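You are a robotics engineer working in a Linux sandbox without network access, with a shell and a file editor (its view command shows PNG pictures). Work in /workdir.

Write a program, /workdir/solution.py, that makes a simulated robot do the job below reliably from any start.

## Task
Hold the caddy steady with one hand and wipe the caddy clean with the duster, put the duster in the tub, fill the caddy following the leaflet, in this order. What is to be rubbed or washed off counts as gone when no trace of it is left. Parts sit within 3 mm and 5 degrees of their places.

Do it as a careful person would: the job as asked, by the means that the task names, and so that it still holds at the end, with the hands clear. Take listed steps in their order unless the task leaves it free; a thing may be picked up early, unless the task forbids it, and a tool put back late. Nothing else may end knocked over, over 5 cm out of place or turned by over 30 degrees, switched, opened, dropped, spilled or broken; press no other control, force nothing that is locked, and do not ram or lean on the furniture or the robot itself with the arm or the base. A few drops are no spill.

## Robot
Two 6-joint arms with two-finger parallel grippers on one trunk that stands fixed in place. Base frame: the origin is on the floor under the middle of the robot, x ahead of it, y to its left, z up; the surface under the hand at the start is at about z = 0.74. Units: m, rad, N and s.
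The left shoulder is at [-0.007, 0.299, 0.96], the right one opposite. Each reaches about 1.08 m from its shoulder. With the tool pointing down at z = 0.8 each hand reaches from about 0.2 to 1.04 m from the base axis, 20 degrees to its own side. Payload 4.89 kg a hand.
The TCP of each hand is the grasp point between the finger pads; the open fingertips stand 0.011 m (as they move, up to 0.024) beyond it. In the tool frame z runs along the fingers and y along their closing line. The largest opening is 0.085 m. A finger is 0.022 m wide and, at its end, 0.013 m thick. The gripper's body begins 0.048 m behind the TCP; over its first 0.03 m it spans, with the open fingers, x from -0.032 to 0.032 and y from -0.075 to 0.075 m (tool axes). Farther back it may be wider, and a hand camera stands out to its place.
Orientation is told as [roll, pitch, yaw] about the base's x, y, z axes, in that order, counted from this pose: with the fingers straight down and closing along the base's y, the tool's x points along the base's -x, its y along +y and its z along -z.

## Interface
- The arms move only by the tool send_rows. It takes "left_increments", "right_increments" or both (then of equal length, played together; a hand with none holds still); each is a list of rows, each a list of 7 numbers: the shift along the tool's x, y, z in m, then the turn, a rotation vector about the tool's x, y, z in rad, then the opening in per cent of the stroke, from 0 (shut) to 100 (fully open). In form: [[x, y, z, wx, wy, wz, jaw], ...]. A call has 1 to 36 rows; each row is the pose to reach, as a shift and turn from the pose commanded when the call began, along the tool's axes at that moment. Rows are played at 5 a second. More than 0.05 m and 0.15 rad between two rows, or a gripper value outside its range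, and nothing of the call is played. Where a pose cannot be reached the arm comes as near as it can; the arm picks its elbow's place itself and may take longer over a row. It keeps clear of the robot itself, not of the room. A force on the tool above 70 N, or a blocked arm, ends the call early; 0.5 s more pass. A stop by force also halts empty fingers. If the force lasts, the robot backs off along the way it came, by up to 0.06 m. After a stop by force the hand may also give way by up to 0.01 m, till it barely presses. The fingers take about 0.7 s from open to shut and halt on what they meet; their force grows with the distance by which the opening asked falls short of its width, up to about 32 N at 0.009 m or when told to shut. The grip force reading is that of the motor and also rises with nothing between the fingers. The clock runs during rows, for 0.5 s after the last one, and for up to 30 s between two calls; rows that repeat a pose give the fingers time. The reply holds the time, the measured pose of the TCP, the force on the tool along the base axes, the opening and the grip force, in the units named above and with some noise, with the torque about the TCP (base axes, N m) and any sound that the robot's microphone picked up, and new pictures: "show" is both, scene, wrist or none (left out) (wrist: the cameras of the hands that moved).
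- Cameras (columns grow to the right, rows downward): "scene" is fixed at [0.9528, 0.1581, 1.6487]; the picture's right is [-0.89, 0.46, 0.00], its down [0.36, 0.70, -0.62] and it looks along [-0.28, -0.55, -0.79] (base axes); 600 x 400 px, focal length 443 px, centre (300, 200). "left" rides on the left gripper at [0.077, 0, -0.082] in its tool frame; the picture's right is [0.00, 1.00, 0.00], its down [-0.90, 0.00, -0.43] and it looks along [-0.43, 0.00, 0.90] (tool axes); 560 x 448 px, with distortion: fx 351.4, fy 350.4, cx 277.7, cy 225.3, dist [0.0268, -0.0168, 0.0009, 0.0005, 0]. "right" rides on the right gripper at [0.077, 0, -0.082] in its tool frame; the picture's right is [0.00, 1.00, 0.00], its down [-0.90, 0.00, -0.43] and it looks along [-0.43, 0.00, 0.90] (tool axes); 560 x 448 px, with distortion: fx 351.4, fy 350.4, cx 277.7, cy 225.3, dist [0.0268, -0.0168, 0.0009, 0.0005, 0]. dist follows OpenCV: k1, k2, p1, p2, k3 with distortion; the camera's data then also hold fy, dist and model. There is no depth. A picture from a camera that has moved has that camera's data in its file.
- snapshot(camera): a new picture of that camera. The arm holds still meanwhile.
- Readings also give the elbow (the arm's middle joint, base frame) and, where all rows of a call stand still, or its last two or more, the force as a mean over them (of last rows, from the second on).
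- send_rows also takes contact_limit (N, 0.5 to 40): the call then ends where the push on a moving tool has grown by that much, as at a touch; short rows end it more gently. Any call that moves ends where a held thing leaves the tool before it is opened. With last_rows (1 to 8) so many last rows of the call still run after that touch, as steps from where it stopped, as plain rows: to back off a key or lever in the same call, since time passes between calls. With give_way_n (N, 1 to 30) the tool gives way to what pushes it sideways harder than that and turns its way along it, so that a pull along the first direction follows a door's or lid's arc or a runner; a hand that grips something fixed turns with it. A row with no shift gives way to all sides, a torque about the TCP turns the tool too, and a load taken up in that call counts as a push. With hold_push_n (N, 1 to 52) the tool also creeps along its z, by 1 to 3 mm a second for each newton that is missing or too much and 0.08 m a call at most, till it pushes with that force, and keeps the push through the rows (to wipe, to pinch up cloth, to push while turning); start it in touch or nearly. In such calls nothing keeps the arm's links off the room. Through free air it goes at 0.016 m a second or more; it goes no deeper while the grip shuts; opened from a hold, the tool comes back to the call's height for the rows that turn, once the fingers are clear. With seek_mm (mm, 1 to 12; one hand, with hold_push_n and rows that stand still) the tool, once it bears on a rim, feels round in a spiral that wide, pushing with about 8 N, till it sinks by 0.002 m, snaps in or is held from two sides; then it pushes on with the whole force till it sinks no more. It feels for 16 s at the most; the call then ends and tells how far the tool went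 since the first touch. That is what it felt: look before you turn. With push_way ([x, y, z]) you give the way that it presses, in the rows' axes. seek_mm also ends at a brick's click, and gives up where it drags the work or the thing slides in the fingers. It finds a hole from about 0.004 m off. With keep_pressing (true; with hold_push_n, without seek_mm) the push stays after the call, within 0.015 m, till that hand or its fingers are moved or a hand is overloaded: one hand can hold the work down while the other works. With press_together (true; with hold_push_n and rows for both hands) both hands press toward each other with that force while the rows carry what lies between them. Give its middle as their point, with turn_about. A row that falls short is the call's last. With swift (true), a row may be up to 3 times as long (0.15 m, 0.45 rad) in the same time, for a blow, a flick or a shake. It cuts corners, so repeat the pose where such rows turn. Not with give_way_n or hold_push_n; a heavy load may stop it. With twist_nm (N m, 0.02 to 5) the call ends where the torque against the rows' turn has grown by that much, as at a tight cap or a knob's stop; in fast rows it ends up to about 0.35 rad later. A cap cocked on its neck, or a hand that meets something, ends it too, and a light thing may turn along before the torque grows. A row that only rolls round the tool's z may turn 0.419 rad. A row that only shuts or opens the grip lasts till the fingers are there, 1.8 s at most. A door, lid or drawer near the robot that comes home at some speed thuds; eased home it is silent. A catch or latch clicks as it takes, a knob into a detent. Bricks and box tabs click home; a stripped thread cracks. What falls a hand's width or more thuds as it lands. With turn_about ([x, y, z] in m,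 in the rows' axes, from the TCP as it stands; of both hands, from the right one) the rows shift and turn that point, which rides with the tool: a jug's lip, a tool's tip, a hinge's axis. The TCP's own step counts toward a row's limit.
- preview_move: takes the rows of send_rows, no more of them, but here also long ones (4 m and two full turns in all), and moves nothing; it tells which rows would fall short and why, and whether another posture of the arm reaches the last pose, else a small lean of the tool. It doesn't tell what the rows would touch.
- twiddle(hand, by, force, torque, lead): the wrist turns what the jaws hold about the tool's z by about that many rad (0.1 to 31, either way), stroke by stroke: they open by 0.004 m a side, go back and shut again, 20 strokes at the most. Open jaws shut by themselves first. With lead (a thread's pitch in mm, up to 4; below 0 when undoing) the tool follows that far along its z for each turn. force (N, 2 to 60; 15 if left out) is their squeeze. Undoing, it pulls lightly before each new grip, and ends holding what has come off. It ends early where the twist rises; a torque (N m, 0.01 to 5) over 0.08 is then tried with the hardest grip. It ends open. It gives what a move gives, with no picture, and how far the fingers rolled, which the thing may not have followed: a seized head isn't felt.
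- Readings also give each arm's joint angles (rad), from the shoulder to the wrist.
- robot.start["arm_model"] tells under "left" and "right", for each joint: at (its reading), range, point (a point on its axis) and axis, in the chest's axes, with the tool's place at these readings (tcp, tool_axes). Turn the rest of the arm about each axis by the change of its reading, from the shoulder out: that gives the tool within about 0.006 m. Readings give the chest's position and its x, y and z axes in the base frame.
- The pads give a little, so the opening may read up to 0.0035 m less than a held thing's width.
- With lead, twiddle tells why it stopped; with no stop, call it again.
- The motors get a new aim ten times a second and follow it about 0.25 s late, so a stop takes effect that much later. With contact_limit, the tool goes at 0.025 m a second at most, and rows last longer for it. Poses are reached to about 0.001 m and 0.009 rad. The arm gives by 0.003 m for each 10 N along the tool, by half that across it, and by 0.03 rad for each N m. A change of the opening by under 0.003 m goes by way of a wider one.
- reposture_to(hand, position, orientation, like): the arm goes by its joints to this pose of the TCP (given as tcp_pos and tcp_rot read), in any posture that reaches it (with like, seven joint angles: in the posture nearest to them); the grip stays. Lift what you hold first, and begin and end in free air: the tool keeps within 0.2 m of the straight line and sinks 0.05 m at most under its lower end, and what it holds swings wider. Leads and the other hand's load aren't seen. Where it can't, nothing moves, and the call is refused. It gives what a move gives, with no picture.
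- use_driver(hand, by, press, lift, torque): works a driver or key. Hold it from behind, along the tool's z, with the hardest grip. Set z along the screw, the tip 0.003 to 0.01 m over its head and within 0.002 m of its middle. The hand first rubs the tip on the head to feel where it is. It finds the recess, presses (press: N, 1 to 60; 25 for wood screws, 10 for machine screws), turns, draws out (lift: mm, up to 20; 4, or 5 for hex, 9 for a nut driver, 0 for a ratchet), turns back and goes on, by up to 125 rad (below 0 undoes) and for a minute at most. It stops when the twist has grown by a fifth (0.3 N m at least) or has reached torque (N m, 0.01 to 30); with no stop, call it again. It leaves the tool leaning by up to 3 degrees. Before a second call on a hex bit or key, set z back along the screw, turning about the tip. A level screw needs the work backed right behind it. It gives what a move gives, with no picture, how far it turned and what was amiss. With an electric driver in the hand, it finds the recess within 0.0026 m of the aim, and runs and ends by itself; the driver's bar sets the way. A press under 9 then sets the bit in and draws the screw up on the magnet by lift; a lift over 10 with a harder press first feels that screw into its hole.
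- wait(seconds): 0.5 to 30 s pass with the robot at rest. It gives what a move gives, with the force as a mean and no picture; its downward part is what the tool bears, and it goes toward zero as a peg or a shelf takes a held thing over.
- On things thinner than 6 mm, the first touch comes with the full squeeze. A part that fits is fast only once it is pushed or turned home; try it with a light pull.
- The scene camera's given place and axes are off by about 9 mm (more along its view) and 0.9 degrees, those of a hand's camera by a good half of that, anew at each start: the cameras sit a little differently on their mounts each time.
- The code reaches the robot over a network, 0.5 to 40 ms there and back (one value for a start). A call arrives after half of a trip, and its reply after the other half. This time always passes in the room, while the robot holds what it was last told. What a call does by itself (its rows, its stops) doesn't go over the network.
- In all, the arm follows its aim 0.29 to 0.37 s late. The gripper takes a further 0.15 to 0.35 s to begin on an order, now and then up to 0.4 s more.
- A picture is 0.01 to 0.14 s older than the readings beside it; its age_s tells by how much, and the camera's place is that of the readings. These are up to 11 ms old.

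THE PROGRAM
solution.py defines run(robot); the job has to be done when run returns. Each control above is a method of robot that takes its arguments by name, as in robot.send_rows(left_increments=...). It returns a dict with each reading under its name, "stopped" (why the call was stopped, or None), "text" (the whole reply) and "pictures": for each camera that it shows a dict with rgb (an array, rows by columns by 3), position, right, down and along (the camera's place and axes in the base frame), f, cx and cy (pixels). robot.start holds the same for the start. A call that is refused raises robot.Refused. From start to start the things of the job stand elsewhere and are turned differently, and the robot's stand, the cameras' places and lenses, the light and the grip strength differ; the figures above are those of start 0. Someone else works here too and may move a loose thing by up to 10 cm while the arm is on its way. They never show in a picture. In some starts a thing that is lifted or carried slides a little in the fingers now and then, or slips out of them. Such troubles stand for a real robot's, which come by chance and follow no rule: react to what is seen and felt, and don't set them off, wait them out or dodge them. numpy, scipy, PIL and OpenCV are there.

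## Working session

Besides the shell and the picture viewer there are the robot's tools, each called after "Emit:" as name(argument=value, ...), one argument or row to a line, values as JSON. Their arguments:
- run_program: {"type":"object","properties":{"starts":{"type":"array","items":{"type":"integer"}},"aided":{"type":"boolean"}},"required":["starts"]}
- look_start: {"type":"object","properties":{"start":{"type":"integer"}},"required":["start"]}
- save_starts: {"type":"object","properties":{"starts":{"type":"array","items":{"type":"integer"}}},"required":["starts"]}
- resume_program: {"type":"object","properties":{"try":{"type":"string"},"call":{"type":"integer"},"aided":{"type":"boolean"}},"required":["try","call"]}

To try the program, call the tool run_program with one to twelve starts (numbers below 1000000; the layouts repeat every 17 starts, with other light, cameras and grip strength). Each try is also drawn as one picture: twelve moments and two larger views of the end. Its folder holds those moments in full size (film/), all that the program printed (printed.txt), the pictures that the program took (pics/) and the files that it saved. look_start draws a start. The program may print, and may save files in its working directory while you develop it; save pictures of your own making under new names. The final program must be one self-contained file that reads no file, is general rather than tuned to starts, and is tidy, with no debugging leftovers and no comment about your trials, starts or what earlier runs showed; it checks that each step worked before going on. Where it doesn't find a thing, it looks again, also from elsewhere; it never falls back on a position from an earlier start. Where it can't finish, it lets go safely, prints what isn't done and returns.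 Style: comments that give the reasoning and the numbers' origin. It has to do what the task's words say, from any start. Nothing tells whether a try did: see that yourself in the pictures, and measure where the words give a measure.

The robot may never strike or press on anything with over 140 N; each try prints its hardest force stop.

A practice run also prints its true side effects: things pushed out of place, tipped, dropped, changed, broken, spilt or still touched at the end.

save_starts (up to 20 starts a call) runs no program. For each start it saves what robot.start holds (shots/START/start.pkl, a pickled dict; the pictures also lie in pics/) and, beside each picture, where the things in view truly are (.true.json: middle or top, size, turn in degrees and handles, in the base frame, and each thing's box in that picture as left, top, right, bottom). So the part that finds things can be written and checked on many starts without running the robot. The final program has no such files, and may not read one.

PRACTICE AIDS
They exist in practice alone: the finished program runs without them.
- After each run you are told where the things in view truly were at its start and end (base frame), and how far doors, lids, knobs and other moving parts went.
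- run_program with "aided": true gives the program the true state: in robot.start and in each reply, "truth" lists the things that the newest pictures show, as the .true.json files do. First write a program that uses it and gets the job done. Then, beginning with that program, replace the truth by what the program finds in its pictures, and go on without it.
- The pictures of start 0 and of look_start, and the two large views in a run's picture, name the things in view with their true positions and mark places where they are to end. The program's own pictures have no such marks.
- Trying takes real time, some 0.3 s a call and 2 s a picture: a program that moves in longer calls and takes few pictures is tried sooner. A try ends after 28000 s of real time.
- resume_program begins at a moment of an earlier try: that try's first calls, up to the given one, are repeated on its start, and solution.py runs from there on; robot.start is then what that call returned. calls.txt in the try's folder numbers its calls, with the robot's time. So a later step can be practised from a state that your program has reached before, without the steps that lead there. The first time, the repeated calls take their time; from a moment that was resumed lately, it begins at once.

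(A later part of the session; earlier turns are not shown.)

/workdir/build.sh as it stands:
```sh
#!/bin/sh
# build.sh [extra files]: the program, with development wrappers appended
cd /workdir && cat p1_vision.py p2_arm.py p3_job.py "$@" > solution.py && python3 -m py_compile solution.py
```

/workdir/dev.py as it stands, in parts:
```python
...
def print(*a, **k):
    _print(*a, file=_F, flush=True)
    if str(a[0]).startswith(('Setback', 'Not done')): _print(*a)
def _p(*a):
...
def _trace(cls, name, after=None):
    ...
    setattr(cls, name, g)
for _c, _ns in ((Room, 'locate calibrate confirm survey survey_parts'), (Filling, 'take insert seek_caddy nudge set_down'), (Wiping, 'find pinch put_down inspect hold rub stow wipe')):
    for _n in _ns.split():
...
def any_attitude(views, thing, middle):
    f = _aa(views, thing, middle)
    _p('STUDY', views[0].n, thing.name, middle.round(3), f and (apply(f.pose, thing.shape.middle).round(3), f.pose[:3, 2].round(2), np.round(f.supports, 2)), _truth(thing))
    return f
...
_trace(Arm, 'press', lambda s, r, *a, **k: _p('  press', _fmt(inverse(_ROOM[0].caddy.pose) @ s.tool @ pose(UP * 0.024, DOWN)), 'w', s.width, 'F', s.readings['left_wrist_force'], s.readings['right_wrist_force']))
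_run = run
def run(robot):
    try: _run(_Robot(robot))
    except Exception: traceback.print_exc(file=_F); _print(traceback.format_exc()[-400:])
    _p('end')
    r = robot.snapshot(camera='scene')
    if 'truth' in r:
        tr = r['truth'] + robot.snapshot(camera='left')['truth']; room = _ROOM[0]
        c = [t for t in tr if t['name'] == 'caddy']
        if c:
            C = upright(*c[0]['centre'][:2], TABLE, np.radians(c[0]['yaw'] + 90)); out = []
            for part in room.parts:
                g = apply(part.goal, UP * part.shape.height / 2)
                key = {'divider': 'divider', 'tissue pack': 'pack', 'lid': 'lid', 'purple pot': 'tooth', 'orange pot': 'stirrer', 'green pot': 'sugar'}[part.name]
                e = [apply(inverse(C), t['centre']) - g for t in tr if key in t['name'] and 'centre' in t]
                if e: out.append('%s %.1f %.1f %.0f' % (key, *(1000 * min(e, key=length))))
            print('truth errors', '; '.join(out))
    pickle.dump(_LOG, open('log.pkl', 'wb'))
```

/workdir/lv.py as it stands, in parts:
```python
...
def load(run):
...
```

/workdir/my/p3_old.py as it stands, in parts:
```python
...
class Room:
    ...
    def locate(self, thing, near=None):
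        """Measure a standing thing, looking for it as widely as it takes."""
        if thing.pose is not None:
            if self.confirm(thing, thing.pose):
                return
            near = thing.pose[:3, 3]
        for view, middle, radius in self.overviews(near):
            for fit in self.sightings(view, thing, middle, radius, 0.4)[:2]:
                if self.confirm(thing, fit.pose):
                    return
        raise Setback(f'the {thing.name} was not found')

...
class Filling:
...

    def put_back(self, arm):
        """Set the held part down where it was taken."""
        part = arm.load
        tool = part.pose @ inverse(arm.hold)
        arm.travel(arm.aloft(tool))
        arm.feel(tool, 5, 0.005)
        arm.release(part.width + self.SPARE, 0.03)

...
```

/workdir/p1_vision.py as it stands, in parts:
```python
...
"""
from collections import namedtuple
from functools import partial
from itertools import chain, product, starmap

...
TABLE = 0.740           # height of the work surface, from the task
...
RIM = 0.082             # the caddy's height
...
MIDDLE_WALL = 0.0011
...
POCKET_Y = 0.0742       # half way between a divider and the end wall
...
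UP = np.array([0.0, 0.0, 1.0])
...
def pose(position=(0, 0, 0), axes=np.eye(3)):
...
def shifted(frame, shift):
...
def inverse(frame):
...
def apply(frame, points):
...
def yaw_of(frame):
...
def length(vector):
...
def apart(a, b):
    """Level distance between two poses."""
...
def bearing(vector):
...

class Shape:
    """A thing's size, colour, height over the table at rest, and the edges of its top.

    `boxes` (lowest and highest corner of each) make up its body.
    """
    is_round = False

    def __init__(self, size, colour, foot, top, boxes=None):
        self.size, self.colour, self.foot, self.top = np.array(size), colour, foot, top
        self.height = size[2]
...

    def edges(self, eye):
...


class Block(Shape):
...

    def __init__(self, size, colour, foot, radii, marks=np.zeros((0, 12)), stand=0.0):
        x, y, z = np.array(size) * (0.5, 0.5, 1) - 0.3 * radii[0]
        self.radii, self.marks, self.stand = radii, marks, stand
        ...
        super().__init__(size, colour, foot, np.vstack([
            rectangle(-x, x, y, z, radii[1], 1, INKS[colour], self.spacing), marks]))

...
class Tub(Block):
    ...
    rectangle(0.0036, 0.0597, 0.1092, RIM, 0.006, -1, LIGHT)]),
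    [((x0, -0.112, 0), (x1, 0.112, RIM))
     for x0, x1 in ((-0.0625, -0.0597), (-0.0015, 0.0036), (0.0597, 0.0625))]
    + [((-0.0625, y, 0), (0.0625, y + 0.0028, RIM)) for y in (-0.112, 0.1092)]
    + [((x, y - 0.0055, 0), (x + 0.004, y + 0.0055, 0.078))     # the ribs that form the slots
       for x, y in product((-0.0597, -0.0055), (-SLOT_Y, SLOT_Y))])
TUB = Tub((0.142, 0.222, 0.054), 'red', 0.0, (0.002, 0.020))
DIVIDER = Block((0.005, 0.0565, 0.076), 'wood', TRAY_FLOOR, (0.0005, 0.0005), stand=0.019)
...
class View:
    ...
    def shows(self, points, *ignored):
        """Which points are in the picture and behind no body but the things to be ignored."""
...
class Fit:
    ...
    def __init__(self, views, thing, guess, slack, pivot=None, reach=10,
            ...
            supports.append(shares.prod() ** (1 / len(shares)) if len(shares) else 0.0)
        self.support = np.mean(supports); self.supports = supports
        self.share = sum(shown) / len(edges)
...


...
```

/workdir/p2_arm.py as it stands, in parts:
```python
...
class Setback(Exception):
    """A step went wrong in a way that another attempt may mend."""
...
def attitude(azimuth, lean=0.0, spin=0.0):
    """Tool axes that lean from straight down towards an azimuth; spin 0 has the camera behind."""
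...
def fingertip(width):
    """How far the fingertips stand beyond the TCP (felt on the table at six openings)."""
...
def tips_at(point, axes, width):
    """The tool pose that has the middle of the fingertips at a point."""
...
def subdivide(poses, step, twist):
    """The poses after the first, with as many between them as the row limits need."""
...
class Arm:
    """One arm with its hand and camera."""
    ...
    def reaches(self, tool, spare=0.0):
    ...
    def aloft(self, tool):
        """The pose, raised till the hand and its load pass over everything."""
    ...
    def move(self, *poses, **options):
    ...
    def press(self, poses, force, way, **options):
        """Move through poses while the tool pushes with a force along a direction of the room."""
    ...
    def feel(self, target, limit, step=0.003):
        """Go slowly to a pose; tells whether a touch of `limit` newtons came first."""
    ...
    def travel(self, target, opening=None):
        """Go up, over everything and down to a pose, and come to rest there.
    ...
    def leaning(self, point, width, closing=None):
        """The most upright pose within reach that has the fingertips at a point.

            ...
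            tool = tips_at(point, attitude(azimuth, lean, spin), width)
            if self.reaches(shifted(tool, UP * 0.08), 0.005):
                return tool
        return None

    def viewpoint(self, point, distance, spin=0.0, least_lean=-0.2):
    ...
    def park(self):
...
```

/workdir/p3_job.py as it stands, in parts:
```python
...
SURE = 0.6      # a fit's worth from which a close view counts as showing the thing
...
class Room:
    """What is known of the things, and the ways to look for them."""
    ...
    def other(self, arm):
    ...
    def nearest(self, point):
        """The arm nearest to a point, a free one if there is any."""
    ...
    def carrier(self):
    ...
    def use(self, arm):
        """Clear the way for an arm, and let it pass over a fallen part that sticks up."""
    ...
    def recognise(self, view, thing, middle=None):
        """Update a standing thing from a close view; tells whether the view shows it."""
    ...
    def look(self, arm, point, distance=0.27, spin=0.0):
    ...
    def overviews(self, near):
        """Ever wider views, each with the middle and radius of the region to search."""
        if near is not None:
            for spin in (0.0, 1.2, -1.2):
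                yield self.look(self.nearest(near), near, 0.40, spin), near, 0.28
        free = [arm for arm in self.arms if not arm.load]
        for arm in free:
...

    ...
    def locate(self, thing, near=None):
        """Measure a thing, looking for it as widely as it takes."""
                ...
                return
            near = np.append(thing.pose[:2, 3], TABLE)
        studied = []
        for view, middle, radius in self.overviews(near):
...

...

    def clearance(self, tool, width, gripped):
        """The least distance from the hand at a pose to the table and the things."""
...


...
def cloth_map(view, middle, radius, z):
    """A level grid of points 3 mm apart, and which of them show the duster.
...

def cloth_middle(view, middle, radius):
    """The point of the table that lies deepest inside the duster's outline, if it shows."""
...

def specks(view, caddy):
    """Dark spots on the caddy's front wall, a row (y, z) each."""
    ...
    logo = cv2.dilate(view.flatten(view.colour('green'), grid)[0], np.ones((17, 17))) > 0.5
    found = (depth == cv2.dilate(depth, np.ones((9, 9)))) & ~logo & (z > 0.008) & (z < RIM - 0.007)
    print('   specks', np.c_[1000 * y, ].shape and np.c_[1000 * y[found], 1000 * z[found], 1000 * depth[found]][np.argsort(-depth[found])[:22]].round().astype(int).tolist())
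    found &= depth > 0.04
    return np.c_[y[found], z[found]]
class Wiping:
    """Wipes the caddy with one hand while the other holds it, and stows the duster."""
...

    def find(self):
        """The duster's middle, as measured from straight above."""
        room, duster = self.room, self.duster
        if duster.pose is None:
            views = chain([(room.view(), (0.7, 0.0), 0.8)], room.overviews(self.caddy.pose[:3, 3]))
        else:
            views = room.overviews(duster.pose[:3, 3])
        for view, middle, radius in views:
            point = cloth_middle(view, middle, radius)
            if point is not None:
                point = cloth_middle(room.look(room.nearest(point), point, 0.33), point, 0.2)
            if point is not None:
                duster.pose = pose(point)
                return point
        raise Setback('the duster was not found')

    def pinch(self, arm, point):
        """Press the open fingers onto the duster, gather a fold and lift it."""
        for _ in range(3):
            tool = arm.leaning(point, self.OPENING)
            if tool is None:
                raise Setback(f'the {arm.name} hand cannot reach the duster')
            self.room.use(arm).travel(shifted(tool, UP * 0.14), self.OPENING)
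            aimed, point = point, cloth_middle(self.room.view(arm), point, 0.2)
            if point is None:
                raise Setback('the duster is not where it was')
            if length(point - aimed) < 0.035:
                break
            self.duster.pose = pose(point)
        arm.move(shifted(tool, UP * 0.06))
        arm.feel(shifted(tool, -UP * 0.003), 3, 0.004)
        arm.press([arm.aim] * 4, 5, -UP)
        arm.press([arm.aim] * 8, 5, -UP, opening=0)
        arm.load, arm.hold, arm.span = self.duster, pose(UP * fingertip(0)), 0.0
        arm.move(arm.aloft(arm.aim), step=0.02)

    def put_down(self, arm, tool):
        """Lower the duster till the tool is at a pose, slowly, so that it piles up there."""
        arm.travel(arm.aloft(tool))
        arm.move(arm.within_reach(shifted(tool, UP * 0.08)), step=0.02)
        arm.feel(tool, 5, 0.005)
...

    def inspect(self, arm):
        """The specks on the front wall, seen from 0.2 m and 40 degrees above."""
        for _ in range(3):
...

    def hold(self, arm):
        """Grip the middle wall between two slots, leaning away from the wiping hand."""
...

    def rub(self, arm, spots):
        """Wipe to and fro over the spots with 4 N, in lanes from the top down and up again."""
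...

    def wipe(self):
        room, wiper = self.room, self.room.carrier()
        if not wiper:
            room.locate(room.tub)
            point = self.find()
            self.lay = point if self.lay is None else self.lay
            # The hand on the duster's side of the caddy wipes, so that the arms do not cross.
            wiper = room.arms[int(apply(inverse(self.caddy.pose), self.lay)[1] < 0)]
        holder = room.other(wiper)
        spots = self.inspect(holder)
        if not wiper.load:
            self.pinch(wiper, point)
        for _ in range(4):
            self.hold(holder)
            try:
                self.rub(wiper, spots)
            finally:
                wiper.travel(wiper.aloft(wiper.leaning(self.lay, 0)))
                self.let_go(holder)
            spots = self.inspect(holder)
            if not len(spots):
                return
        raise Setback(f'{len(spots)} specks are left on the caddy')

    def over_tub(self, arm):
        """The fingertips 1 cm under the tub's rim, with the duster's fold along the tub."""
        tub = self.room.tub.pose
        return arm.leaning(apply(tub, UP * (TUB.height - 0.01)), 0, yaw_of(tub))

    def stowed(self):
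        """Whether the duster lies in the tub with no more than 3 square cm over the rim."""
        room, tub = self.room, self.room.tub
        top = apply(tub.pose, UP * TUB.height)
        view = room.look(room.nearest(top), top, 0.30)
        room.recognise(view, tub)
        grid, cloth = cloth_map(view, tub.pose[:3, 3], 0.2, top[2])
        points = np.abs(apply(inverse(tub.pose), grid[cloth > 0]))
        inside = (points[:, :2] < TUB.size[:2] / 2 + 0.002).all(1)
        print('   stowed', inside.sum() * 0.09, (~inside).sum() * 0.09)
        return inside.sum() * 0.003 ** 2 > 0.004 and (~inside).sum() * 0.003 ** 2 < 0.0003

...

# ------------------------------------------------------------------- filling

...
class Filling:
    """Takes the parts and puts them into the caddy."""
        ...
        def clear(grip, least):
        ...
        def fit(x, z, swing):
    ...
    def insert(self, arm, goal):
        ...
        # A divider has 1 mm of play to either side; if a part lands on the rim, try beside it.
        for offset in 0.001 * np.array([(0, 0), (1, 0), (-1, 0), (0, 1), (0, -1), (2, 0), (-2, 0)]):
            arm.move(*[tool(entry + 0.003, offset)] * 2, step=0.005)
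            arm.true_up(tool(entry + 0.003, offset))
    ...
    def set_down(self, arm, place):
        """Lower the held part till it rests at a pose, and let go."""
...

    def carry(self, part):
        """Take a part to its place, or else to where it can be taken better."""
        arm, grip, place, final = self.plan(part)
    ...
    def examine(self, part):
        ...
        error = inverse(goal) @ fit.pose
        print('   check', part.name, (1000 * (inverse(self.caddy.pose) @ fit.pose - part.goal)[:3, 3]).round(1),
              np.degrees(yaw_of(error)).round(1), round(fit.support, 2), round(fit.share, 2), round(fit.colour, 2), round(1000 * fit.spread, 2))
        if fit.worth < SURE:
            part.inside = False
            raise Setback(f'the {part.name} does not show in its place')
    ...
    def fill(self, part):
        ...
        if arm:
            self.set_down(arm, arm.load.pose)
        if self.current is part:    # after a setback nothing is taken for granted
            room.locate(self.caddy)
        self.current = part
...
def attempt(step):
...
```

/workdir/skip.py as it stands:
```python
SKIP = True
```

```bash
cd /workdir && cp p1_vision.py my/p1_b.py && cp p2_arm.py my/p2_b.py && cp p3_job.py my/p3_b.py && python3 - <<'EOF'
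def sub(s,a,b):
    assert s.count(a)==1,(s.count(a),a)
    return s.replace(a,b)
s=open('p1_vision.py').read()
s=sub(s,"from collections import namedtuple\n","from collections import namedtuple\nfrom contextlib import contextmanager\n")
s=sub(s,"self.support = np.mean(supports); self.supports = supports","self.support = np.mean(supports)")
s=sub(s,'''    def __init__(self, size, colour, foot, radii, marks=np.zeros((0, 12)), stand=0.0):
''','''    def __init__(self, size, colour, foot, radii, marks=np.zeros((0, 12)), stand=0.0, boxes=None):
''')
s=sub(s,"INKS[colour], self.spacing), marks]))","INKS[colour], self.spacing), marks]), boxes)")
s=sub(s,'''class Shape:
''','''def walls(x, y, height, thickness):
    """The boxes of four walls that reach out to x and y on either side."""
    return [((-x, -y, 0), (thickness - x, y, height)), ((x - thickness, -y, 0), (x, y, height)),
            ((-x, -y, 0), (x, thickness - y, height)), ((-x, y - thickness, 0), (x, y, height))]


class Shape:
''')
s=sub(s,'''    [((x0, -0.112, 0), (x1, 0.112, RIM))
     for x0, x1 in ((-0.0625, -0.0597), (-0.0015, 0.0036), (0.0597, 0.0625))]
    + [((-0.0625, y, 0), (0.0625, y + 0.0028, RIM)) for y in (-0.112, 0.1092)]
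''','''    walls(0.0625, 0.112, RIM, 0.0028) + [((-0.0015, -0.112, 0), (0.0036, 0.112, RIM))]
''')
s=sub(s,"TUB = Tub((0.142, 0.222, 0.054), 'red', 0.0, (0.002, 0.020))","TUB = Tub((0.142, 0.222, 0.054), 'red', 0.0, (0.002, 0.020), boxes=walls(0.071, 0.111, 0.054, 0.01))")
open('p1_vision.py','w').write(s)

s=open('p2_arm.py').read()
s=sub(s,'''            if self.reaches(shifted(tool, UP * 0.08), 0.005):
                return tool
        return None
''','''            if self.reaches(shifted(tool, UP * 0.08), 0.005):
                return tool
        raise Setback(f'the {self.name} arm is too short')
''')
open('p2_arm.py','w').write(s)

s=open('p3_job.py').read()
s=sub(s,'''        if near is not None:
            for spin in (0.0, 1.2, -1.2):
''','''        if near is not None:
            near = np.append(near[:2], TABLE)
            for spin in (0.0, 1.2, -1.2):
''')
s=sub(s,"            near = np.append(thing.pose[:2, 3], TABLE)\n","            near = thing.pose[:3, 3]\n")
s=sub(s,"def clearance(self, tool, width, gripped):","def clearance(self, tool, width, gripped=None):")
a=s.index("def cloth_middle"); b=s.index("def specks")
s=s[:a]+'''def cloth_points(view, middle, radius):
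    """Points of the table well inside the duster's outline, if it shows, from its middle out."""
    grid, cloth = cloth_map(view, middle, radius, TABLE + 0.01)
    depth = 0.003 * cv2.distanceTransform(np.pad(cloth, 1), cv2.DIST_L2, 5)[1:-1, 1:-1]
    if depth.max() < 0.018:
        return []
    _, labels = cv2.connectedComponents((depth > 0.7 * depth.max()).astype(np.uint8))
    middle = grid[labels == labels.flat[depth.argmax()]].mean(0)
    inner = (depth > 0.009) & (np.linalg.norm(grid - middle, axis=2) < 0.08)
    points = sorted(grid[::4, ::4][inner[::4, ::4]], key=lambda point: length(point - middle))
    return [point - UP * 0.01 for point in (middle, *points)]


'''+s[b:]
a=s.index("    print('   specks'"); b=s.index("    found &= depth > 0.04")
s=s[:a]+s[b:]
s=sub(s,'''    found = (depth == cv2.dilate(depth, np.ones((9, 9)))) & ~logo & (z > 0.008) & (z < RIM - 0.007)
    found &= depth > 0.04
''','''    found = (depth > 0.04) & (depth == cv2.dilate(depth, np.ones((9, 9))))
    found &= ~logo & (z > 0.008) & (z < RIM - 0.007)
''')
a=s.index("    def find(self):"); b=s.index("    def put_down")
s=s[:a]+'''    def find(self):
        """Points at which to pinch the duster, as measured from straight above."""
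        room, duster = self.room, self.duster
        if duster.pose is None:
            views = chain([(room.view(), (0.7, 0.0), 0.8)], room.overviews(self.caddy.pose[:3, 3]))
        else:
            views = room.overviews(duster.pose[:3, 3])
        for view, middle, radius in views:
            for point in cloth_points(view, middle, radius)[:1]:
                points = cloth_points(room.look(room.nearest(point), point, 0.33), point, 0.2)
                if points:
                    duster.pose = pose(points[0])
                    return points
        raise Setback('the duster was not found')

    def pinch_pose(self, arm, points):
        """The first pose at one of the points that keeps the open hand off the things around."""
        ways = sorted(product(np.arange(0, 0.8, 0.08), (0, 0.5, -0.5, 1, -1, 1.5, -1.5)),
                      key=lambda way: way[0] + abs(way[1]))
        for point, (lean, swerve) in product(points, ways):
            axes = attitude(bearing(point - arm.shoulder) + swerve, lean)
            tool = tips_at(point, axes, self.OPENING)
            if arm.reaches(shifted(tool, UP * 0.08), 0.005) and all(
                    self.room.clearance(shifted(tool, UP * rise), self.OPENING) > 0.003
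                    for rise in (0.012, 0.05)):
                return tool
        raise Setback(f'the {arm.name} hand cannot get at the duster')

    def pinch(self, arm, points):
        """Press the open fingers onto the duster, gather a fold and lift it."""
        tool = self.pinch_pose(arm, points)
        self.room.use(arm).travel(arm.aloft(shifted(tool, UP * 0.14)), self.OPENING)
        seen = cloth_points(self.room.view(arm), points[0], 0.2)
        if not seen or length(seen[0] - points[0]) > 0.035:
            raise Setback('the duster is not where it was')
        arm.move(shifted(tool, UP * 0.07))
        arm.feel(shifted(tool, -UP * 0.003), 3, 0.004)
        arm.press([arm.aim] * 4, 5, -UP)
        arm.press([arm.aim] * 8, 5, -UP, opening=0)
        arm.load, arm.hold, arm.span = self.duster, pose(UP * fingertip(0)), 0.0
        arm.move(arm.aloft(arm.aim), step=0.02)

'''+s[b:]
s=sub(s,'''    def inspect(self, arm):
''','''    def put_back(self, arm):
        self.put_down(arm, arm.leaning(self.lay + UP * 0.035, 0))

    def inspect(self, arm):
''')
a=s.index("    def hold(self, arm):"); b=s.index("    def rub(")
s=s[:a]+'''    @contextmanager
    def holding(self, arm):
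        """Grip the middle wall between two slots, leaning away from the wiping hand."""
        def grip():
            for y, lean in product((0, POCKET_Y * arm.side), (0.45, 0.55, 0.65, 0.75)):
                point = (MIDDLE_WALL, y - arm.side * 0.012 * np.tan(lean), RIM - 0.027)
                tool = self.caddy.pose @ tips_at(point, attitude(-arm.side * np.pi / 2, lean), 0)
                if arm.reaches(tool) and arm.reaches(tool @ pose((0, 0, -0.085))):
                    return tool
            raise Setback(f'the {arm.name} hand cannot reach the caddy')

        planned = grip()
        arm.travel(planned @ pose((0, 0, -0.085)), 0.03)
        seen = self.room.recognise(self.room.view(arm), self.caddy)
        if not seen or apart(grip(), planned) > 0.015:
            raise Setback('the caddy is not where it was')
        arm.move(grip() @ pose((0, 0, -0.045)))
        try:
            if not arm.feel(grip(), 5, 0.005):
                arm.grip(0)
            if not 0.0015 < arm.width < 0.008:      # the wall is 5 mm thick
                raise Setback("the fingers missed the caddy's wall")
            yield
        finally:
            arm.grip(0.03)
            arm.move(arm.aim @ pose((0, 0, -0.06)), step=0.015)

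'''+s[b:]
a=s.index("    def wipe(self):"); b=s.index("# ------------------------------------------------------------------- filling")
s=s[:a]+'''    def wipe(self):
        room, wiper = self.room, self.room.carrier()
        if not wiper:
            room.locate(room.tub)
            points = self.find()
            self.lay = points[0] if self.lay is None else self.lay
            # The hand on the duster's side of the caddy wipes, so that the arms do not cross.
            wiper = room.arms[int(apply(inverse(self.caddy.pose), self.lay)[1] < 0)]
            self.pinch(wiper, points)
        holder = room.other(wiper)
        wiper.travel(wiper.aloft(wiper.leaning(self.lay, 0)))
        spots = self.inspect(holder)
        for _ in range(4):
            with self.holding(holder):
                try:
                    self.rub(wiper, spots)
                finally:
                    wiper.travel(wiper.aloft(wiper.leaning(self.lay, 0)))
            spots = self.inspect(holder)
            if not len(spots):
                return
        raise Setback(f'{len(spots)} specks are left on the caddy')

    def over_tub(self, arm):
        """The fingertips 1 cm under the tub's rim, with the duster's fold along the tub."""
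        tub = self.room.tub.pose
        return arm.leaning(apply(tub, UP * (TUB.height - 0.01)), 0, yaw_of(tub))

    def stowed(self):
        """Whether the duster lies in the tub with no more than 3 square cm over the rim."""
        room, tub = self.room, self.room.tub
        room.locate(tub)
        top = apply(tub.pose, UP * TUB.height)
        grid, cloth = cloth_map(room.look(room.nearest(top), top), top, 0.2, top[2])
        points = np.abs(apply(inverse(tub.pose), grid[cloth > 0]))
        inside = (points[:, :2] < TUB.size[:2] / 2 + 0.002).all(1)
        return inside.sum() * 0.003 ** 2 > 0.004 and (~inside).sum() * 0.003 ** 2 < 0.0003

    def stow(self):
        room, arm = self.room, self.room.carrier()
        if not arm:
            if self.stowed():
                return
            arm = room.nearest(room.tub.pose[:3, 3])
            self.pinch(arm, self.find())
        try:
            tool, before = self.over_tub(arm), room.tub.pose
        except Setback:     # leave it for the other hand
            self.put_back(arm)
            raise
        room.use(arm).travel(arm.aloft(shifted(tool, UP * 0.18)))
        room.recognise(room.view(arm), room.tub)
        if apart(room.tub.pose, before) > 0.01:
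            raise Setback('the tub is not where it was')
        self.put_down(arm, tool)
        if not self.stowed():
            raise Setback('the duster is not wholly in the tub')


'''+s[b:]
a=s.index("        print('   check'"); b=s.index("        if fit.worth < SURE:\n            part.inside = False")
s=s[:a]+s[b:]
s=sub(s,'''        for offset in 0.001 * np.array([(0, 0), (1, 0), (-1, 0), (0, 1), (0, -1), (2, 0), (-2, 0)]):
''','''        for offset in 0.001 * np.array([(0, 0), (1, 0), (-1, 0), (0, 1), (0, -1), (2, 0), (-2, 0),
                                        (3.5, 0), (-3.5, 0), (5, 0), (-5, 0)]):
''')
a=s.index("def run(robot):")
s=s[:a]+'''def job(room, wiping, filling):
    """The steps in their order, each with its name."""
    steps = [('find the caddy', room.survey), ('wipe the caddy', wiping.wipe),
             ('put the duster in the tub', wiping.stow), ('find the parts', room.survey_parts)]
    steps += [(f'put in the {part.name}', partial(filling.fill, part)) for part in room.parts]
    # A step that finds its work done only checks it; this goes for all that still shows.
    steps += [(f'check the {part.name}', partial(filling.fill, part))
              for part in (room.lid, *room.pots)]
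    return steps + [('check the duster', wiping.stow)]


def run(robot):
    room = Room(robot)
    wiping, filling = Wiping(room), Filling(room)

    def leave():
        """Put back what a hand still holds, and draw both hands clear."""
        arm = room.carrier()
        if arm:
            (wiping if arm.load is room.duster else filling).put_back(arm)
        for arm in room.arms:
            arm.park()

    steps = job(room, wiping, filling)
    while steps and attempt(steps[0][1]):
        del steps[0]
    undone = [name for name, _ in steps] + ([] if attempt(leave) else ['draw the hands clear'])
    print('Not done: ' + ', '.join(undone) if undone else 'Done.')
'''
s=sub(s,'''    def carry(self, part):
''','''    def put_back(self, arm):
        self.set_down(arm, arm.load.pose)

    def carry(self, part):
''')
s=sub(s,'''        if arm:
            self.set_down(arm, arm.load.pose)
        if self.current''','''        if arm:
            self.put_back(arm)
        if self.current''')
open('p3_job.py','w').write(s)

open('skip.py','w').write('''_job = job
def job(*a):
    s = _job(*a); return s[:1] + s[3:-1]
''')
s=open('dev.py').read()
s=s.replace("np.round(f.supports, 2)","round(f.support, 2)").replace("('Setback', 'Not done')","('Setback', 'Not done', 'Done')").replace("inspect hold rub","inspect rub")
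s=sub(s,"_run = run\n","""_sp = specks
def specks(view, caddy):
    r = _sp(view, caddy); _p('  specks v%d' % view.n, len(r), (1000 * r[:12]).round().astype(int).tolist()); return r
_trace(Wiping, 'stowed', lambda s, r: _p('  stowed', r))
_trace(Filling, 'examine', lambda s, r, part: _p('  check', part.name, r, (1000 * (inverse(s.caddy.pose) @ part.pose - part.goal)[:3, 3]).round(1)))
_run = run
""")
open('dev.py','w').write(s)
EOF
grep -n "fingertip(0.005)\|0.005)" p3_job.py | head -3; ./build.sh dev.py && echo ok; awk 'length>100{print FILENAME": "FNR}' p1_vision.py p2_arm.py p3_job.py
```

```text
316:            if arm.reaches(shifted(tool, UP * 0.08), 0.005) and all(
340:        arm.feel(tool, 5, 0.005)
379:            if not arm.feel(grip(), 5, 0.005):
ok
p1_vision.py: 439
p3_job.py: 90
p3_job.py: 96
p3_job.py: 97
p3_job.py: 189
p3_job.py: 197
p3_job.py: 239
p3_job.py: 705
p3_job.py: 751
```

```bash
cd /workdir && cat > dropd.py <<'EOF'

# ---- development only: let go of the duster on purpose
_job = job
def job(*a): return _job(*a)[:3]
import zlib
_ST = dict(n=0, rng=None, done=False)
_ar = Arm.run
def _droprun(self, poses, opening=None, step=0.04, twist=0.135, **options):
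    if _ST['rng'] is None:
        _ST['rng'] = np.random.default_rng(zlib.crc32(np.asarray(self.robot.start['pictures']['scene']['rgb']).tobytes()))
        _ST['mode'] = ['to', 'rub', 'rub', 'back', 'tub', 'tub'][int(_ST['rng'].integers(6))]; _ST['k'] = int(_ST['rng'].integers(1, 7))
    rng = _ST['rng']; chain_ = [sys._getframe(i).f_code.co_name for i in (2, 3)]
    if self.load and self.load.name == 'duster' and not _ST['done']:
        if chain_ == ['press', 'rub']: _ST['n'] += 1
        hit = {'to': chain_ == ['travel', 'rub'], 'rub': chain_ == ['press', 'rub'] and _ST['n'] > _ST['k'],
               'back': chain_ == ['travel', 'wipe'] and _ST['n'] > 0, 'tub': chain_ == ['travel', 'stow']}[_ST['mode']]
        if hit:
            _ST['done'] = True
            rows = subdivide([self.aim, *poses], step, twist)
            k = int(rng.integers(2, max(3, len(rows) - 3))); _print('DROP', _ST['mode'], k, len(rows)); _p('DROP', _ST['mode'], k, len(rows))
            _ar(self, rows[:k], step=0.046, **options)
            load, self.load = self.load, None
            _ar(self, [self.aim] * 3, opening=0.04)
            if _ST['mode'] == 'rub': _ar(self, [shifted(self.aim, (-0.03, 0, 0.08))] * 3, step=0.02)
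            self.load = load
            return _ar(self, [self.aim] * 6, opening=0)
    return _ar(self, poses, opening, step, twist, **options)
Arm.run = _droprun
EOF
sed -i "s/chain_ = \[sys._getframe(i).f_code.co_name for i in (2, 3)\]/chain_ = [n for n in (sys._getframe(i).f_code.co_name for i in range(2, 6)) if n != 'g'][:2]/" dropd.py; ./build.sh dev.py dropd.py && echo ok
```

```text
ok
```

Emit:
run_program(
  starts=[1,2,3,5,7,8,9,16],
  aided=true,
)

```text
start 1: the program ran to its end; ended at 199 s after 78 calls; force stops 0; side effects: none; picture: runs/017_start1/film.png
truly, at the start (base frame, m): caddy middle [0.752, 0.224, 0.781], turned -88.0 degrees; duster middle [0.724, 0.524, 0.747]; duster tub top [0.923, 0.45, 0.744], turned -89.0 degrees; pocket divider middle [0.963, 0.008, 0.783], turned -90.0 degrees; pocket divider middle [0.963, -0.078, 0.783], turned -90.0 degrees; tissue pack middle [0.776, -0.035, 0.778], turned -89.0 degrees; slotted lid middle [0.685, -0.036, 0.76], turned -89.0 degrees; sugar pot middle [0.888, -0.124, 0.797], turned -90.0 degrees; stirrer pot middle [0.886, 0.052, 0.797], turned -90.0 degrees; toothpick pot middle [0.887, -0.036, 0.797], turned -90.0 degrees; tissue tray middle [0.729, -0.036, 0.746], turned -89.0 degrees
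truly, at the end (base frame, m): caddy middle [0.751, 0.225, 0.781], turned -89.0 degrees; duster middle [0.926, 0.451, 0.77]; pocket divider middle [0.963, 0.008, 0.783], turned -90.0 degrees; pocket divider middle [0.963, -0.078, 0.783], turned -90.0 degrees; tissue pack middle [0.776, -0.035, 0.778], turned -89.0 degrees; slotted lid middle [0.685, -0.036, 0.76], turned -89.0 degrees; sugar pot middle [0.888, -0.124, 0.797], turned -90.0 degrees; stirrer pot middle [0.886, 0.052, 0.797], turned -90.0 degrees; toothpick pot middle [0.887, -0.036, 0.797], turned -90.0 degrees
Done.

start 2: the program ran to its end; ended at 195 s after 78 calls; force stops 0; side effects: none; picture: runs/017_start2/film.png
truly, at the start (base frame, m): caddy middle [0.741, 0.253, 0.781], turned -103.0 degrees; duster middle [0.724, 0.524, 0.747]; duster tub top [0.922, 0.483, 0.744], turned -94.0 degrees; pocket divider middle [0.953, 0.008, 0.783], turned -90.0 degrees; pocket divider middle [0.953, -0.078, 0.783], turned -90.0 degrees; tissue pack middle [0.777, -0.035, 0.778], turned -90.0 degrees; slotted lid middle [0.686, -0.035, 0.76], turned -90.0 degrees; sugar pot middle [0.877, -0.123, 0.797], turned -90.0 degrees; stirrer pot middle [0.877, 0.053, 0.797], turned -90.0 degrees; toothpick pot middle [0.877, -0.035, 0.797], turned -90.0 degrees; tissue tray middle [0.73, -0.035, 0.746], turned -90.0 degrees
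truly, at the end (base frame, m): caddy middle [0.741, 0.253, 0.781], turned -103.0 degrees; duster middle [0.927, 0.477, 0.768]; pocket divider middle [0.953, 0.008, 0.783], turned -90.0 degrees; pocket divider middle [0.953, -0.078, 0.783], turned -90.0 degrees; tissue pack middle [0.777, -0.035, 0.778], turned -90.0 degrees; slotted lid middle [0.686, -0.035, 0.76], turned -90.0 degrees; sugar pot middle [0.877, -0.123, 0.797], turned -90.0 degrees; stirrer pot middle [0.877, 0.053, 0.797], turned -90.0 degrees; toothpick pot middle [0.877, -0.035, 0.797], turned -90.0 degrees
Done.

start 3: the program ran to its end; ended at 201 s after 80 calls; force stops 0; side effects: none; picture: runs/017_start3/film.png
truly, at the start (base frame, m): caddy middle [0.748, 0.259, 0.781], turned -92.0 degrees; duster middle [0.724, 0.524, 0.747]; duster tub top [0.91, 0.463, 0.744], turned -89.0 degrees; pocket divider middle [0.962, 0.016, 0.783], turned -92.0 degrees; pocket divider middle [0.958, -0.07, 0.783], turned -92.0 degrees; tissue pack middle [0.777, -0.035, 0.778], turned -90.0 degrees; slotted lid middle [0.686, -0.035, 0.76], turned -90.0 degrees; sugar pot middle [0.881, -0.112, 0.797], turned -92.0 degrees; stirrer pot middle [0.888, 0.064, 0.797], turned -92.0 degrees; toothpick pot middle [0.884, -0.024, 0.797], turned -92.0 degrees; tissue tray middle [0.73, -0.035, 0.746], turned -90.0 degrees; tub middle [0.91, 0.463, 0.767], turned -89.0 degrees; tea towel middle [0.754, 0.812, 0.758]
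truly, at the end (base frame, m): caddy middle [0.748, 0.259, 0.781], turned -92.0 degrees; duster middle [0.914, 0.468, 0.767]; pocket divider middle [0.962, 0.016, 0.783], turned -92.0 degrees; pocket divider middle [0.958, -0.07, 0.783], turned -92.0 degrees; tissue pack middle [0.777, -0.035, 0.778], turned -90.0 degrees; slotted lid middle [0.686, -0.035, 0.76], turned -90.0 degrees; sugar pot middle [0.881, -0.112, 0.797], turned -92.0 degrees; stirrer pot middle [0.888, 0.064, 0.797], turned -92.0 degrees; toothpick pot middle [0.884, -0.024, 0.797], turned -92.0 degrees
Done.

start 5: the program ran to its end; ended at 197 s after 78 calls; force stops 0; side effects: none; picture: runs/017_start5/film.png
truly, at the start (base frame, m): caddy middle [0.726, 0.27, 0.781], turned -102.0 degrees; duster middle [0.724, 0.524, 0.747]; duster tub top [0.906, 0.471, 0.744], turned -90.0 degrees; pocket divider middle [0.953, 0.008, 0.783], turned -90.0 degrees; pocket divider middle [0.953, -0.078, 0.783], turned -90.0 degrees; tissue pack middle [0.777, -0.035, 0.778], turned -90.0 degrees; slotted lid middle [0.686, -0.035, 0.76], turned -90.0 degrees; sugar pot middle [0.877, -0.123, 0.797], turned -90.0 degrees; stirrer pot middle [0.877, 0.053, 0.797], turned -90.0 degrees; toothpick pot middle [0.877, -0.035, 0.797], turned -90.0 degrees
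truly, at the end (base frame, m): caddy middle [0.726, 0.27, 0.781], turned -102.0 degrees; duster middle [0.914, 0.47, 0.769]; duster tub top [0.906, 0.471, 0.744], turned -90.0 degrees; pocket divider middle [0.953, 0.008, 0.783], turned -90.0 degrees; pocket divider middle [0.953, -0.078, 0.783], turned -90.0 degrees; tissue pack middle [0.777, -0.035, 0.778], turned -90.0 degrees; slotted lid middle [0.686, -0.035, 0.76], turned -90.0 degrees; sugar pot middle [0.877, -0.123, 0.797], turned -90.0 degrees; stirrer pot middle [0.877, 0.053, 0.797], turned -90.0 degrees; toothpick pot middle [0.877, -0.035, 0.797], turned -90.0 degrees
Done.

start 7: the program ran to its end; ended at 197 s after 80 calls; force stops 0; side effects: none; picture: runs/017_start7/film.png
truly, at the start (base frame, m): caddy middle [0.728, 0.244, 0.781], turned -73.0 degrees; duster middle [0.724, 0.524, 0.747]; duster tub top [0.915, 0.483, 0.744], turned -91.0 degrees; pocket divider middle [0.953, 0.008, 0.783], turned -90.0 degrees; pocket divider middle [0.953, -0.078, 0.783], turned -90.0 degrees; tissue pack middle [0.777, -0.035, 0.778], turned -90.0 degrees; slotted lid middle [0.686, -0.035, 0.76], turned -90.0 degrees; sugar pot middle [0.877, -0.123, 0.797], turned -90.0 degrees; stirrer pot middle [0.877, 0.053, 0.797], turned -90.0 degrees; toothpick pot middle [0.877, -0.035, 0.797], turned -90.0 degrees; tissue tray middle [0.73, -0.035, 0.746], turned -90.0 degrees
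truly, at the end (base frame, m): caddy middle [0.727, 0.243, 0.781], turned -73.0 degrees; duster middle [0.919, 0.474, 0.77]; pocket divider middle [0.953, 0.008, 0.783], turned -90.0 degrees; pocket divider middle [0.953, -0.078, 0.783], turned -90.0 degrees; tissue pack middle [0.777, -0.035, 0.778], turned -90.0 degrees; slotted lid middle [0.686, -0.035, 0.76], turned -90.0 degrees; sugar pot middle [0.877, -0.123, 0.797], turned -90.0 degrees; stirrer pot middle [0.877, 0.053, 0.797], turned -90.0 degrees; toothpick pot middle [0.877, -0.035, 0.797], turned -90.0 degrees
Done.

start 8: the program ran to its end; ended at 201 s after 78 calls; force stops 0; side effects: none; picture: runs/017_start8/film.png
truly, at the start (base frame, m): caddy middle [0.745, 0.276, 0.781], turned -83.0 degrees; duster middle [0.724, 0.524, 0.747]; duster tub top [0.911, 0.448, 0.744], turned -88.0 degrees; pocket divider middle [0.953, 0.008, 0.783], turned -90.0 degrees; pocket divider middle [0.953, -0.078, 0.783], turned -90.0 degrees; tissue pack middle [0.777, -0.035, 0.778], turned -90.0 degrees; slotted lid middle [0.686, -0.035, 0.76], turned -90.0 degrees; sugar pot middle [0.877, -0.123, 0.797], turned -90.0 degrees; stirrer pot middle [0.877, 0.053, 0.797], turned -90.0 degrees; toothpick pot middle [0.877, -0.035, 0.797], turned -90.0 degrees; tub middle [0.911, 0.448, 0.767], turned -88.0 degrees
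truly, at the end (base frame, m): caddy middle [0.746, 0.276, 0.781], turned -83.0 degrees; duster middle [0.916, 0.441, 0.769]; pocket divider middle [0.953, 0.008, 0.783], turned -90.0 degrees; pocket divider middle [0.953, -0.078, 0.783], turned -90.0 degrees; tissue pack middle [0.777, -0.035, 0.778], turned -90.0 degrees; slotted lid middle [0.686, -0.035, 0.76], turned -90.0 degrees; sugar pot middle [0.877, -0.123, 0.797], turned -90.0 degrees; stirrer pot middle [0.877, 0.053, 0.797], turned -90.0 degrees; toothpick pot middle [0.877, -0.035, 0.797], turned -90.0 degrees
Done.

start 9: the program ran to its end; ended at 257 s after 125 calls; force stops 0; side effects: none; picture: runs/017_start9/film.png
truly, at the start (base frame, m): caddy middle [0.704, -0.332, 0.781], turned -137.0 degrees; duster middle [0.883, -0.141, 0.747]; duster tub top [0.975, -0.316, 0.744], turned -131.0 degrees; pocket divider middle [0.68, -0.668, 0.783], turned -135.0 degrees; pocket divider middle [0.619, -0.729, 0.783], turned -135.0 degrees; tissue pack middle [0.525, -0.574, 0.778], turned -135.0 degrees; slotted lid middle [0.461, -0.51, 0.76], turned -135.0 degrees; sugar pot middle [0.533, -0.707, 0.797], turned -135.0 degrees; stirrer pot middle [0.658, -0.582, 0.797], turned -135.0 degrees; toothpick pot middle [0.596, -0.645, 0.797], turned -135.0 degrees; tissue tray middle [0.492, -0.541, 0.746], turned -135.0 degrees; pot tray middle [0.615, -0.664, 0.75], turned -135.0 degrees
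truly, at the end (base frame, m): caddy middle [0.705, -0.332, 0.781], turned -137.0 degrees; duster middle [0.882, -0.144, 0.762]; duster tub top [0.975, -0.316, 0.744], turned -131.0 degrees; pocket divider middle [0.68, -0.668, 0.783], turned -135.0 degrees; pocket divider middle [0.619, -0.729, 0.783], turned -135.0 degrees; tissue pack middle [0.525, -0.574, 0.778], turned -135.0 degrees; slotted lid middle [0.461, -0.51, 0.76], turned -135.0 degrees; sugar pot middle [0.533, -0.707, 0.797], turned -135.0 degrees; stirrer pot middle [0.658, -0.582, 0.797], turned -135.0 degrees; toothpick pot middle [0.596, -0.645, 0.797], turned -135.0 degrees; tissue tray middle [0.492, -0.541, 0.746], turned -135.0 degrees; pot tray middle [0.615, -0.664, 0.75], turned -135.0 degrees
Setback: the left arm is too short
Setback: the duster is not where it was
Setback: the duster is not where it was
Setback: the duster is not where it was
Setback: the duster is not where it was
Setback: the duster is not where it was
Not done: put the duster in the tub

start 16: the program ran to its end; ended at 261 s after 99 calls; force stops 0; side effects: none; picture: runs/017_start16/film.png
truly, at the start (base frame, m): caddy middle [0.687, -0.334, 0.781], turned -144.0 degrees; duster middle [0.883, -0.141, 0.747]; duster tub top [0.978, -0.329, 0.744], turned -134.0 degrees; pocket divider middle [0.691, -0.679, 0.783], turned -134.0 degrees; pocket divider middle [0.631, -0.741, 0.783], turned -134.0 degrees; tissue pack middle [0.527, -0.579, 0.778], turned -132.0 degrees; slotted lid middle [0.46, -0.518, 0.76], turned -132.0 degrees; sugar pot middle [0.545, -0.72, 0.797], turned -134.0 degrees; stirrer pot middle [0.668, -0.594, 0.797], turned -134.0 degrees; toothpick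 pot middle [0.606, -0.657, 0.797], turned -134.0 degrees
truly, at the end (base frame, m): caddy middle [0.687, -0.334, 0.781], turned -144.0 degrees; duster middle [0.883, -0.141, 0.747]; duster tub top [0.978, -0.329, 0.744], turned -134.0 degrees; pocket divider middle [0.691, -0.679, 0.783], turned -134.0 degrees; pocket divider middle [0.631, -0.741, 0.783], turned -134.0 degrees; tissue pack middle [0.527, -0.579, 0.778], turned -132.0 degrees; slotted lid middle [0.46, -0.518, 0.76], turned -132.0 degrees; sugar pot middle [0.545, -0.72, 0.797], turned -134.0 degrees; stirrer pot middle [0.668, -0.594, 0.797], turned -134.0 degrees; toothpick pot middle [0.606, -0.657, 0.797], turned -134.0 degrees; tissue tray middle [0.492, -0.548, 0.746], turned -132.0 degrees; pot tray middle [0.626, -0.676, 0.75], turned -134.0 degrees
Setback: the duster is not where it was
Setback: the duster is not where it was
Setback: the duster is not where it was
Setback: the duster is not where it was
Setback: the duster is not where it was
Setback: the duster is not where it was
Not done: wipe the caddy, put the duster in the tub
```

```bash
cd /workdir && cut -c1-170 runs/017_start16/log.txt | sed -n '14,50p'; grep -n "DROP" runs/017_start*/log.txt | head; python3 lv.py 17:16 '[13,14,15,16,17,18]' 3 0.8 x
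```

```text
[  34.7   71s c11]   sight v5 caddy (691.8 -334.6 735.7 | -0.0 -0.0 -54.3) 0.88 (691.8 -334.6 735.7 | -0.0 -0.0 -54.3) 0.88 (692.2 -331.5 738.2 | -0.7 0.9 -54.7) 0.61
[  40.5   82s c13]   sight v6 caddy (687.0 -329.2 736.3 | 0.4 0.1 -54.4) 0.90 (687.0 -329.2 736.2 | 0.4 0.1 -54.4) 0.90 (687.0 -329.2 736.3 | 0.4 0.1 -54.4) 0.90
[  40.5   82s c13]   fit v6 calibrate caddy (687.0 -334.4 740.0 | 0.0 0.0 -54.2) d (4.2 -3.4 0.0 | 0.0 0.0 0.2) sup 0.88 sh 0.91 col 1.00 w 0.88 sp 0.05 (-3.6 1.7 -3.9 | 
[  40.5   82s c13] calibrate left
[  53.6   99s c17]   sight v7 caddy (683.2 -330.9 747.8 | -0.1 0.2 -54.4) 0.88 (684.1 -347.5 736.2 | 1.3 -2.2 -52.8) 0.66 (683.7 -339.0 742.2 | 0.8 -1.2 -53.4) 0.63
[  59.7  109s c19]   sight v8 caddy (683.3 -334.1 748.0 | -0.2 0.0 -54.4) 0.92 (689.7 -332.8 744.1 | -2.5 -1.0 -55.2) 0.70 (691.1 -333.1 742.7 | -1.9 -1.1 -55.3) 0.60
[  68.2  123s c22]   sight v9 caddy (686.5 -330.4 748.1 | 0.1 -0.0 -54.3) 0.90 (686.5 -330.4 748.1 | 0.1 -0.0 -54.2) 0.90 (680.6 -344.3 736.2 | 1.1 -0.8 -53.7) 0.54
[  73.5  132s c24]   sight v10 caddy (683.8 -330.7 748.0 | 0.1 0.1 -54.3) 0.94 (693.8 -333.6 740.8 | -1.5 -1.8 -55.7) 0.66 (696.1 -334.2 739.2 | -1.8 -2.1 -55.9) 0.64 (71
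[  73.5  132s c24]   fit v10 calibrate caddy (686.4 -333.9 740.0 | 0.0 0.0 -54.5) d (-0.8 -0.2 0.0 | 0.0 0.0 -0.3) sup 0.91 sh 0.96 col 1.00 w 0.91 sp 0.04 (1.3 -2.6 8.8 
[  73.5  132s c24] wipe
[  73.5  132s c24] locate tub
[  73.5  132s c24] confirm tub 
[  86.6  152s c28]   fit v11 recognise tub (999.1 -339.3 740.0 | 0.0 0.0 -54.3) d (3.0 -2.6 0.0 | 0.0 0.0 -10.5) sup 0.06 sh 1.00 col 0.50 w 0.05 sp 0.40
[  86.6  153s c28]   fit v11 stayed tub (998.1 -336.1 740.0 | 0.0 0.0 -44.2) d (-0.0 -1.0 0.0 | 0.0 0.0 -0.4) sup 0.00 sh 1.00 col 0.49 w 0.00 sp 1.61
[  86.6  153s c28]   sight v11 tub (979.4 -328.9 740.0 | 0.0 0.0 -44.3) 0.75
[  86.6  153s c28] find
[  90.0  162s c31] pinch left 
Setback: the duster is not where it was
[ 102.1  183s c35] wipe
[ 102.1  183s c35] locate tub
[ 102.1  183s c35] confirm tub 
[ 115.4  202s c39]   fit v15 recognise tub (978.9 -328.4 740.0 | 0.0 0.0 -44.3) d (-0.7 0.0 -0.0 | 0.0 0.0 0.0) sup 1.00 sh 1.00 col 1.00 w 1.00 sp 0.15
[ 115.4  202s c39] find
[ 120.6  213s c43] pinch left 
Setback: the duster is not where it was
[ 134.3  233s c47] wipe
[ 134.3  233s c47] locate tub
[ 134.3  233s c47] confirm tub 
[ 146.0  249s c51]   fit v19 recognise tub (978.9 -328.3 740.0 | 0.0 0.0 -44.4) d (-0.1 0.1 0.0 | 0.0 0.0 -0.0) sup 1.00 sh 1.00 col 1.00 w 1.00 sp 0.15
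[ 146.0  249s c51] find
[ 151.1  258s c55] pinch left 
Setback: the duster is not where it was
[ 163.9  276s c59] wipe
[ 163.9  276s c59] locate tub
[ 163.9  276s c59] confirm tub 
[ 176.3  292s c63]   fit v23 recognise tub (978.8 -328.2 740.0 | 0.0 0.0 -44.4) d (-0.2 -0.0 0.0 | 0.0 0.0 -0.0) sup 1.00 sh 1.00 col 1.00 w 1.00 sp 0.15
[ 176.3  292s c63] find
```

View /workdir/my/a.png

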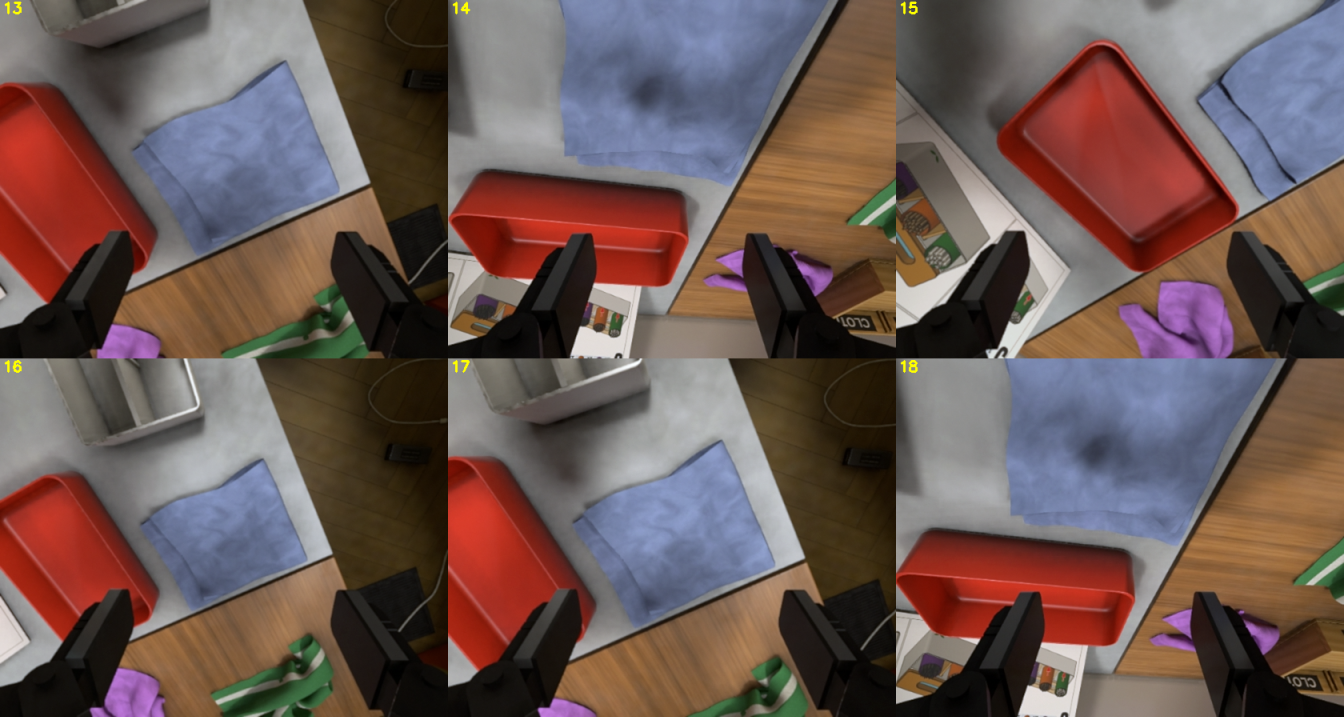

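```bash
cd /workdir && python3 - <<'EOF'
def sub(s,a,b):
    assert s.count(a)==1,(s.count(a),a)
    return s.replace(a,b)
s=open('p3_job.py').read()
a=s.index("        tool = self.pinch_pose(arm, points)\n"); b=s.index("        arm.feel(shifted(tool, -UP * 0.003), 3, 0.004)")
s=s[:a]+'''        for _ in range(3):      # follow it if it was moved while the hand was on its way
            tool, aimed = self.pinch_pose(arm, points), points[0]
            self.room.use(arm).travel(arm.aloft(tool @ pose((0, 0, -0.15))), self.OPENING)
            points = cloth_points(self.room.view(arm), aimed, 0.2)
            if not points:
                raise Setback('the duster is not where it was')
            if length(points[0] - aimed) < 0.035:
                break
        arm.travel(shifted(tool, UP * 0.07))
'''+s[b:]
a=s.index("        if not arm:\n            if self.stowed():"); b=s.index("        room.use(arm).travel(arm.aloft(shifted(tool, UP * 0.18)))")
s=s[:a]+'''        try:
            if arm:
                self.over_tub(arm)
        except Setback:     # out of this hand's reach, so it is left for the other
            self.put_back(arm)
        if not room.carrier():
            if self.stowed():
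                return
            arm = room.nearest(room.tub.pose[:3, 3])
            self.pinch(arm, self.find())
        tool, before = self.over_tub(arm), room.tub.pose
'''+s[b:]
open('p3_job.py','w').write(s)
s=open('dropd.py').read()
a=s.index("chain_ = ["); b=s.index("\n",a)
s=s[:a]+"chain_ = [f.name for f in traceback.extract_stack()[::-1] if f.name not in ('g', '_droprun', 'move')][:2]"+s[b:]
open('dropd.py','w').write(s)
EOF
./build.sh dev.py dropd.py && echo ok
```

```text
ok
```

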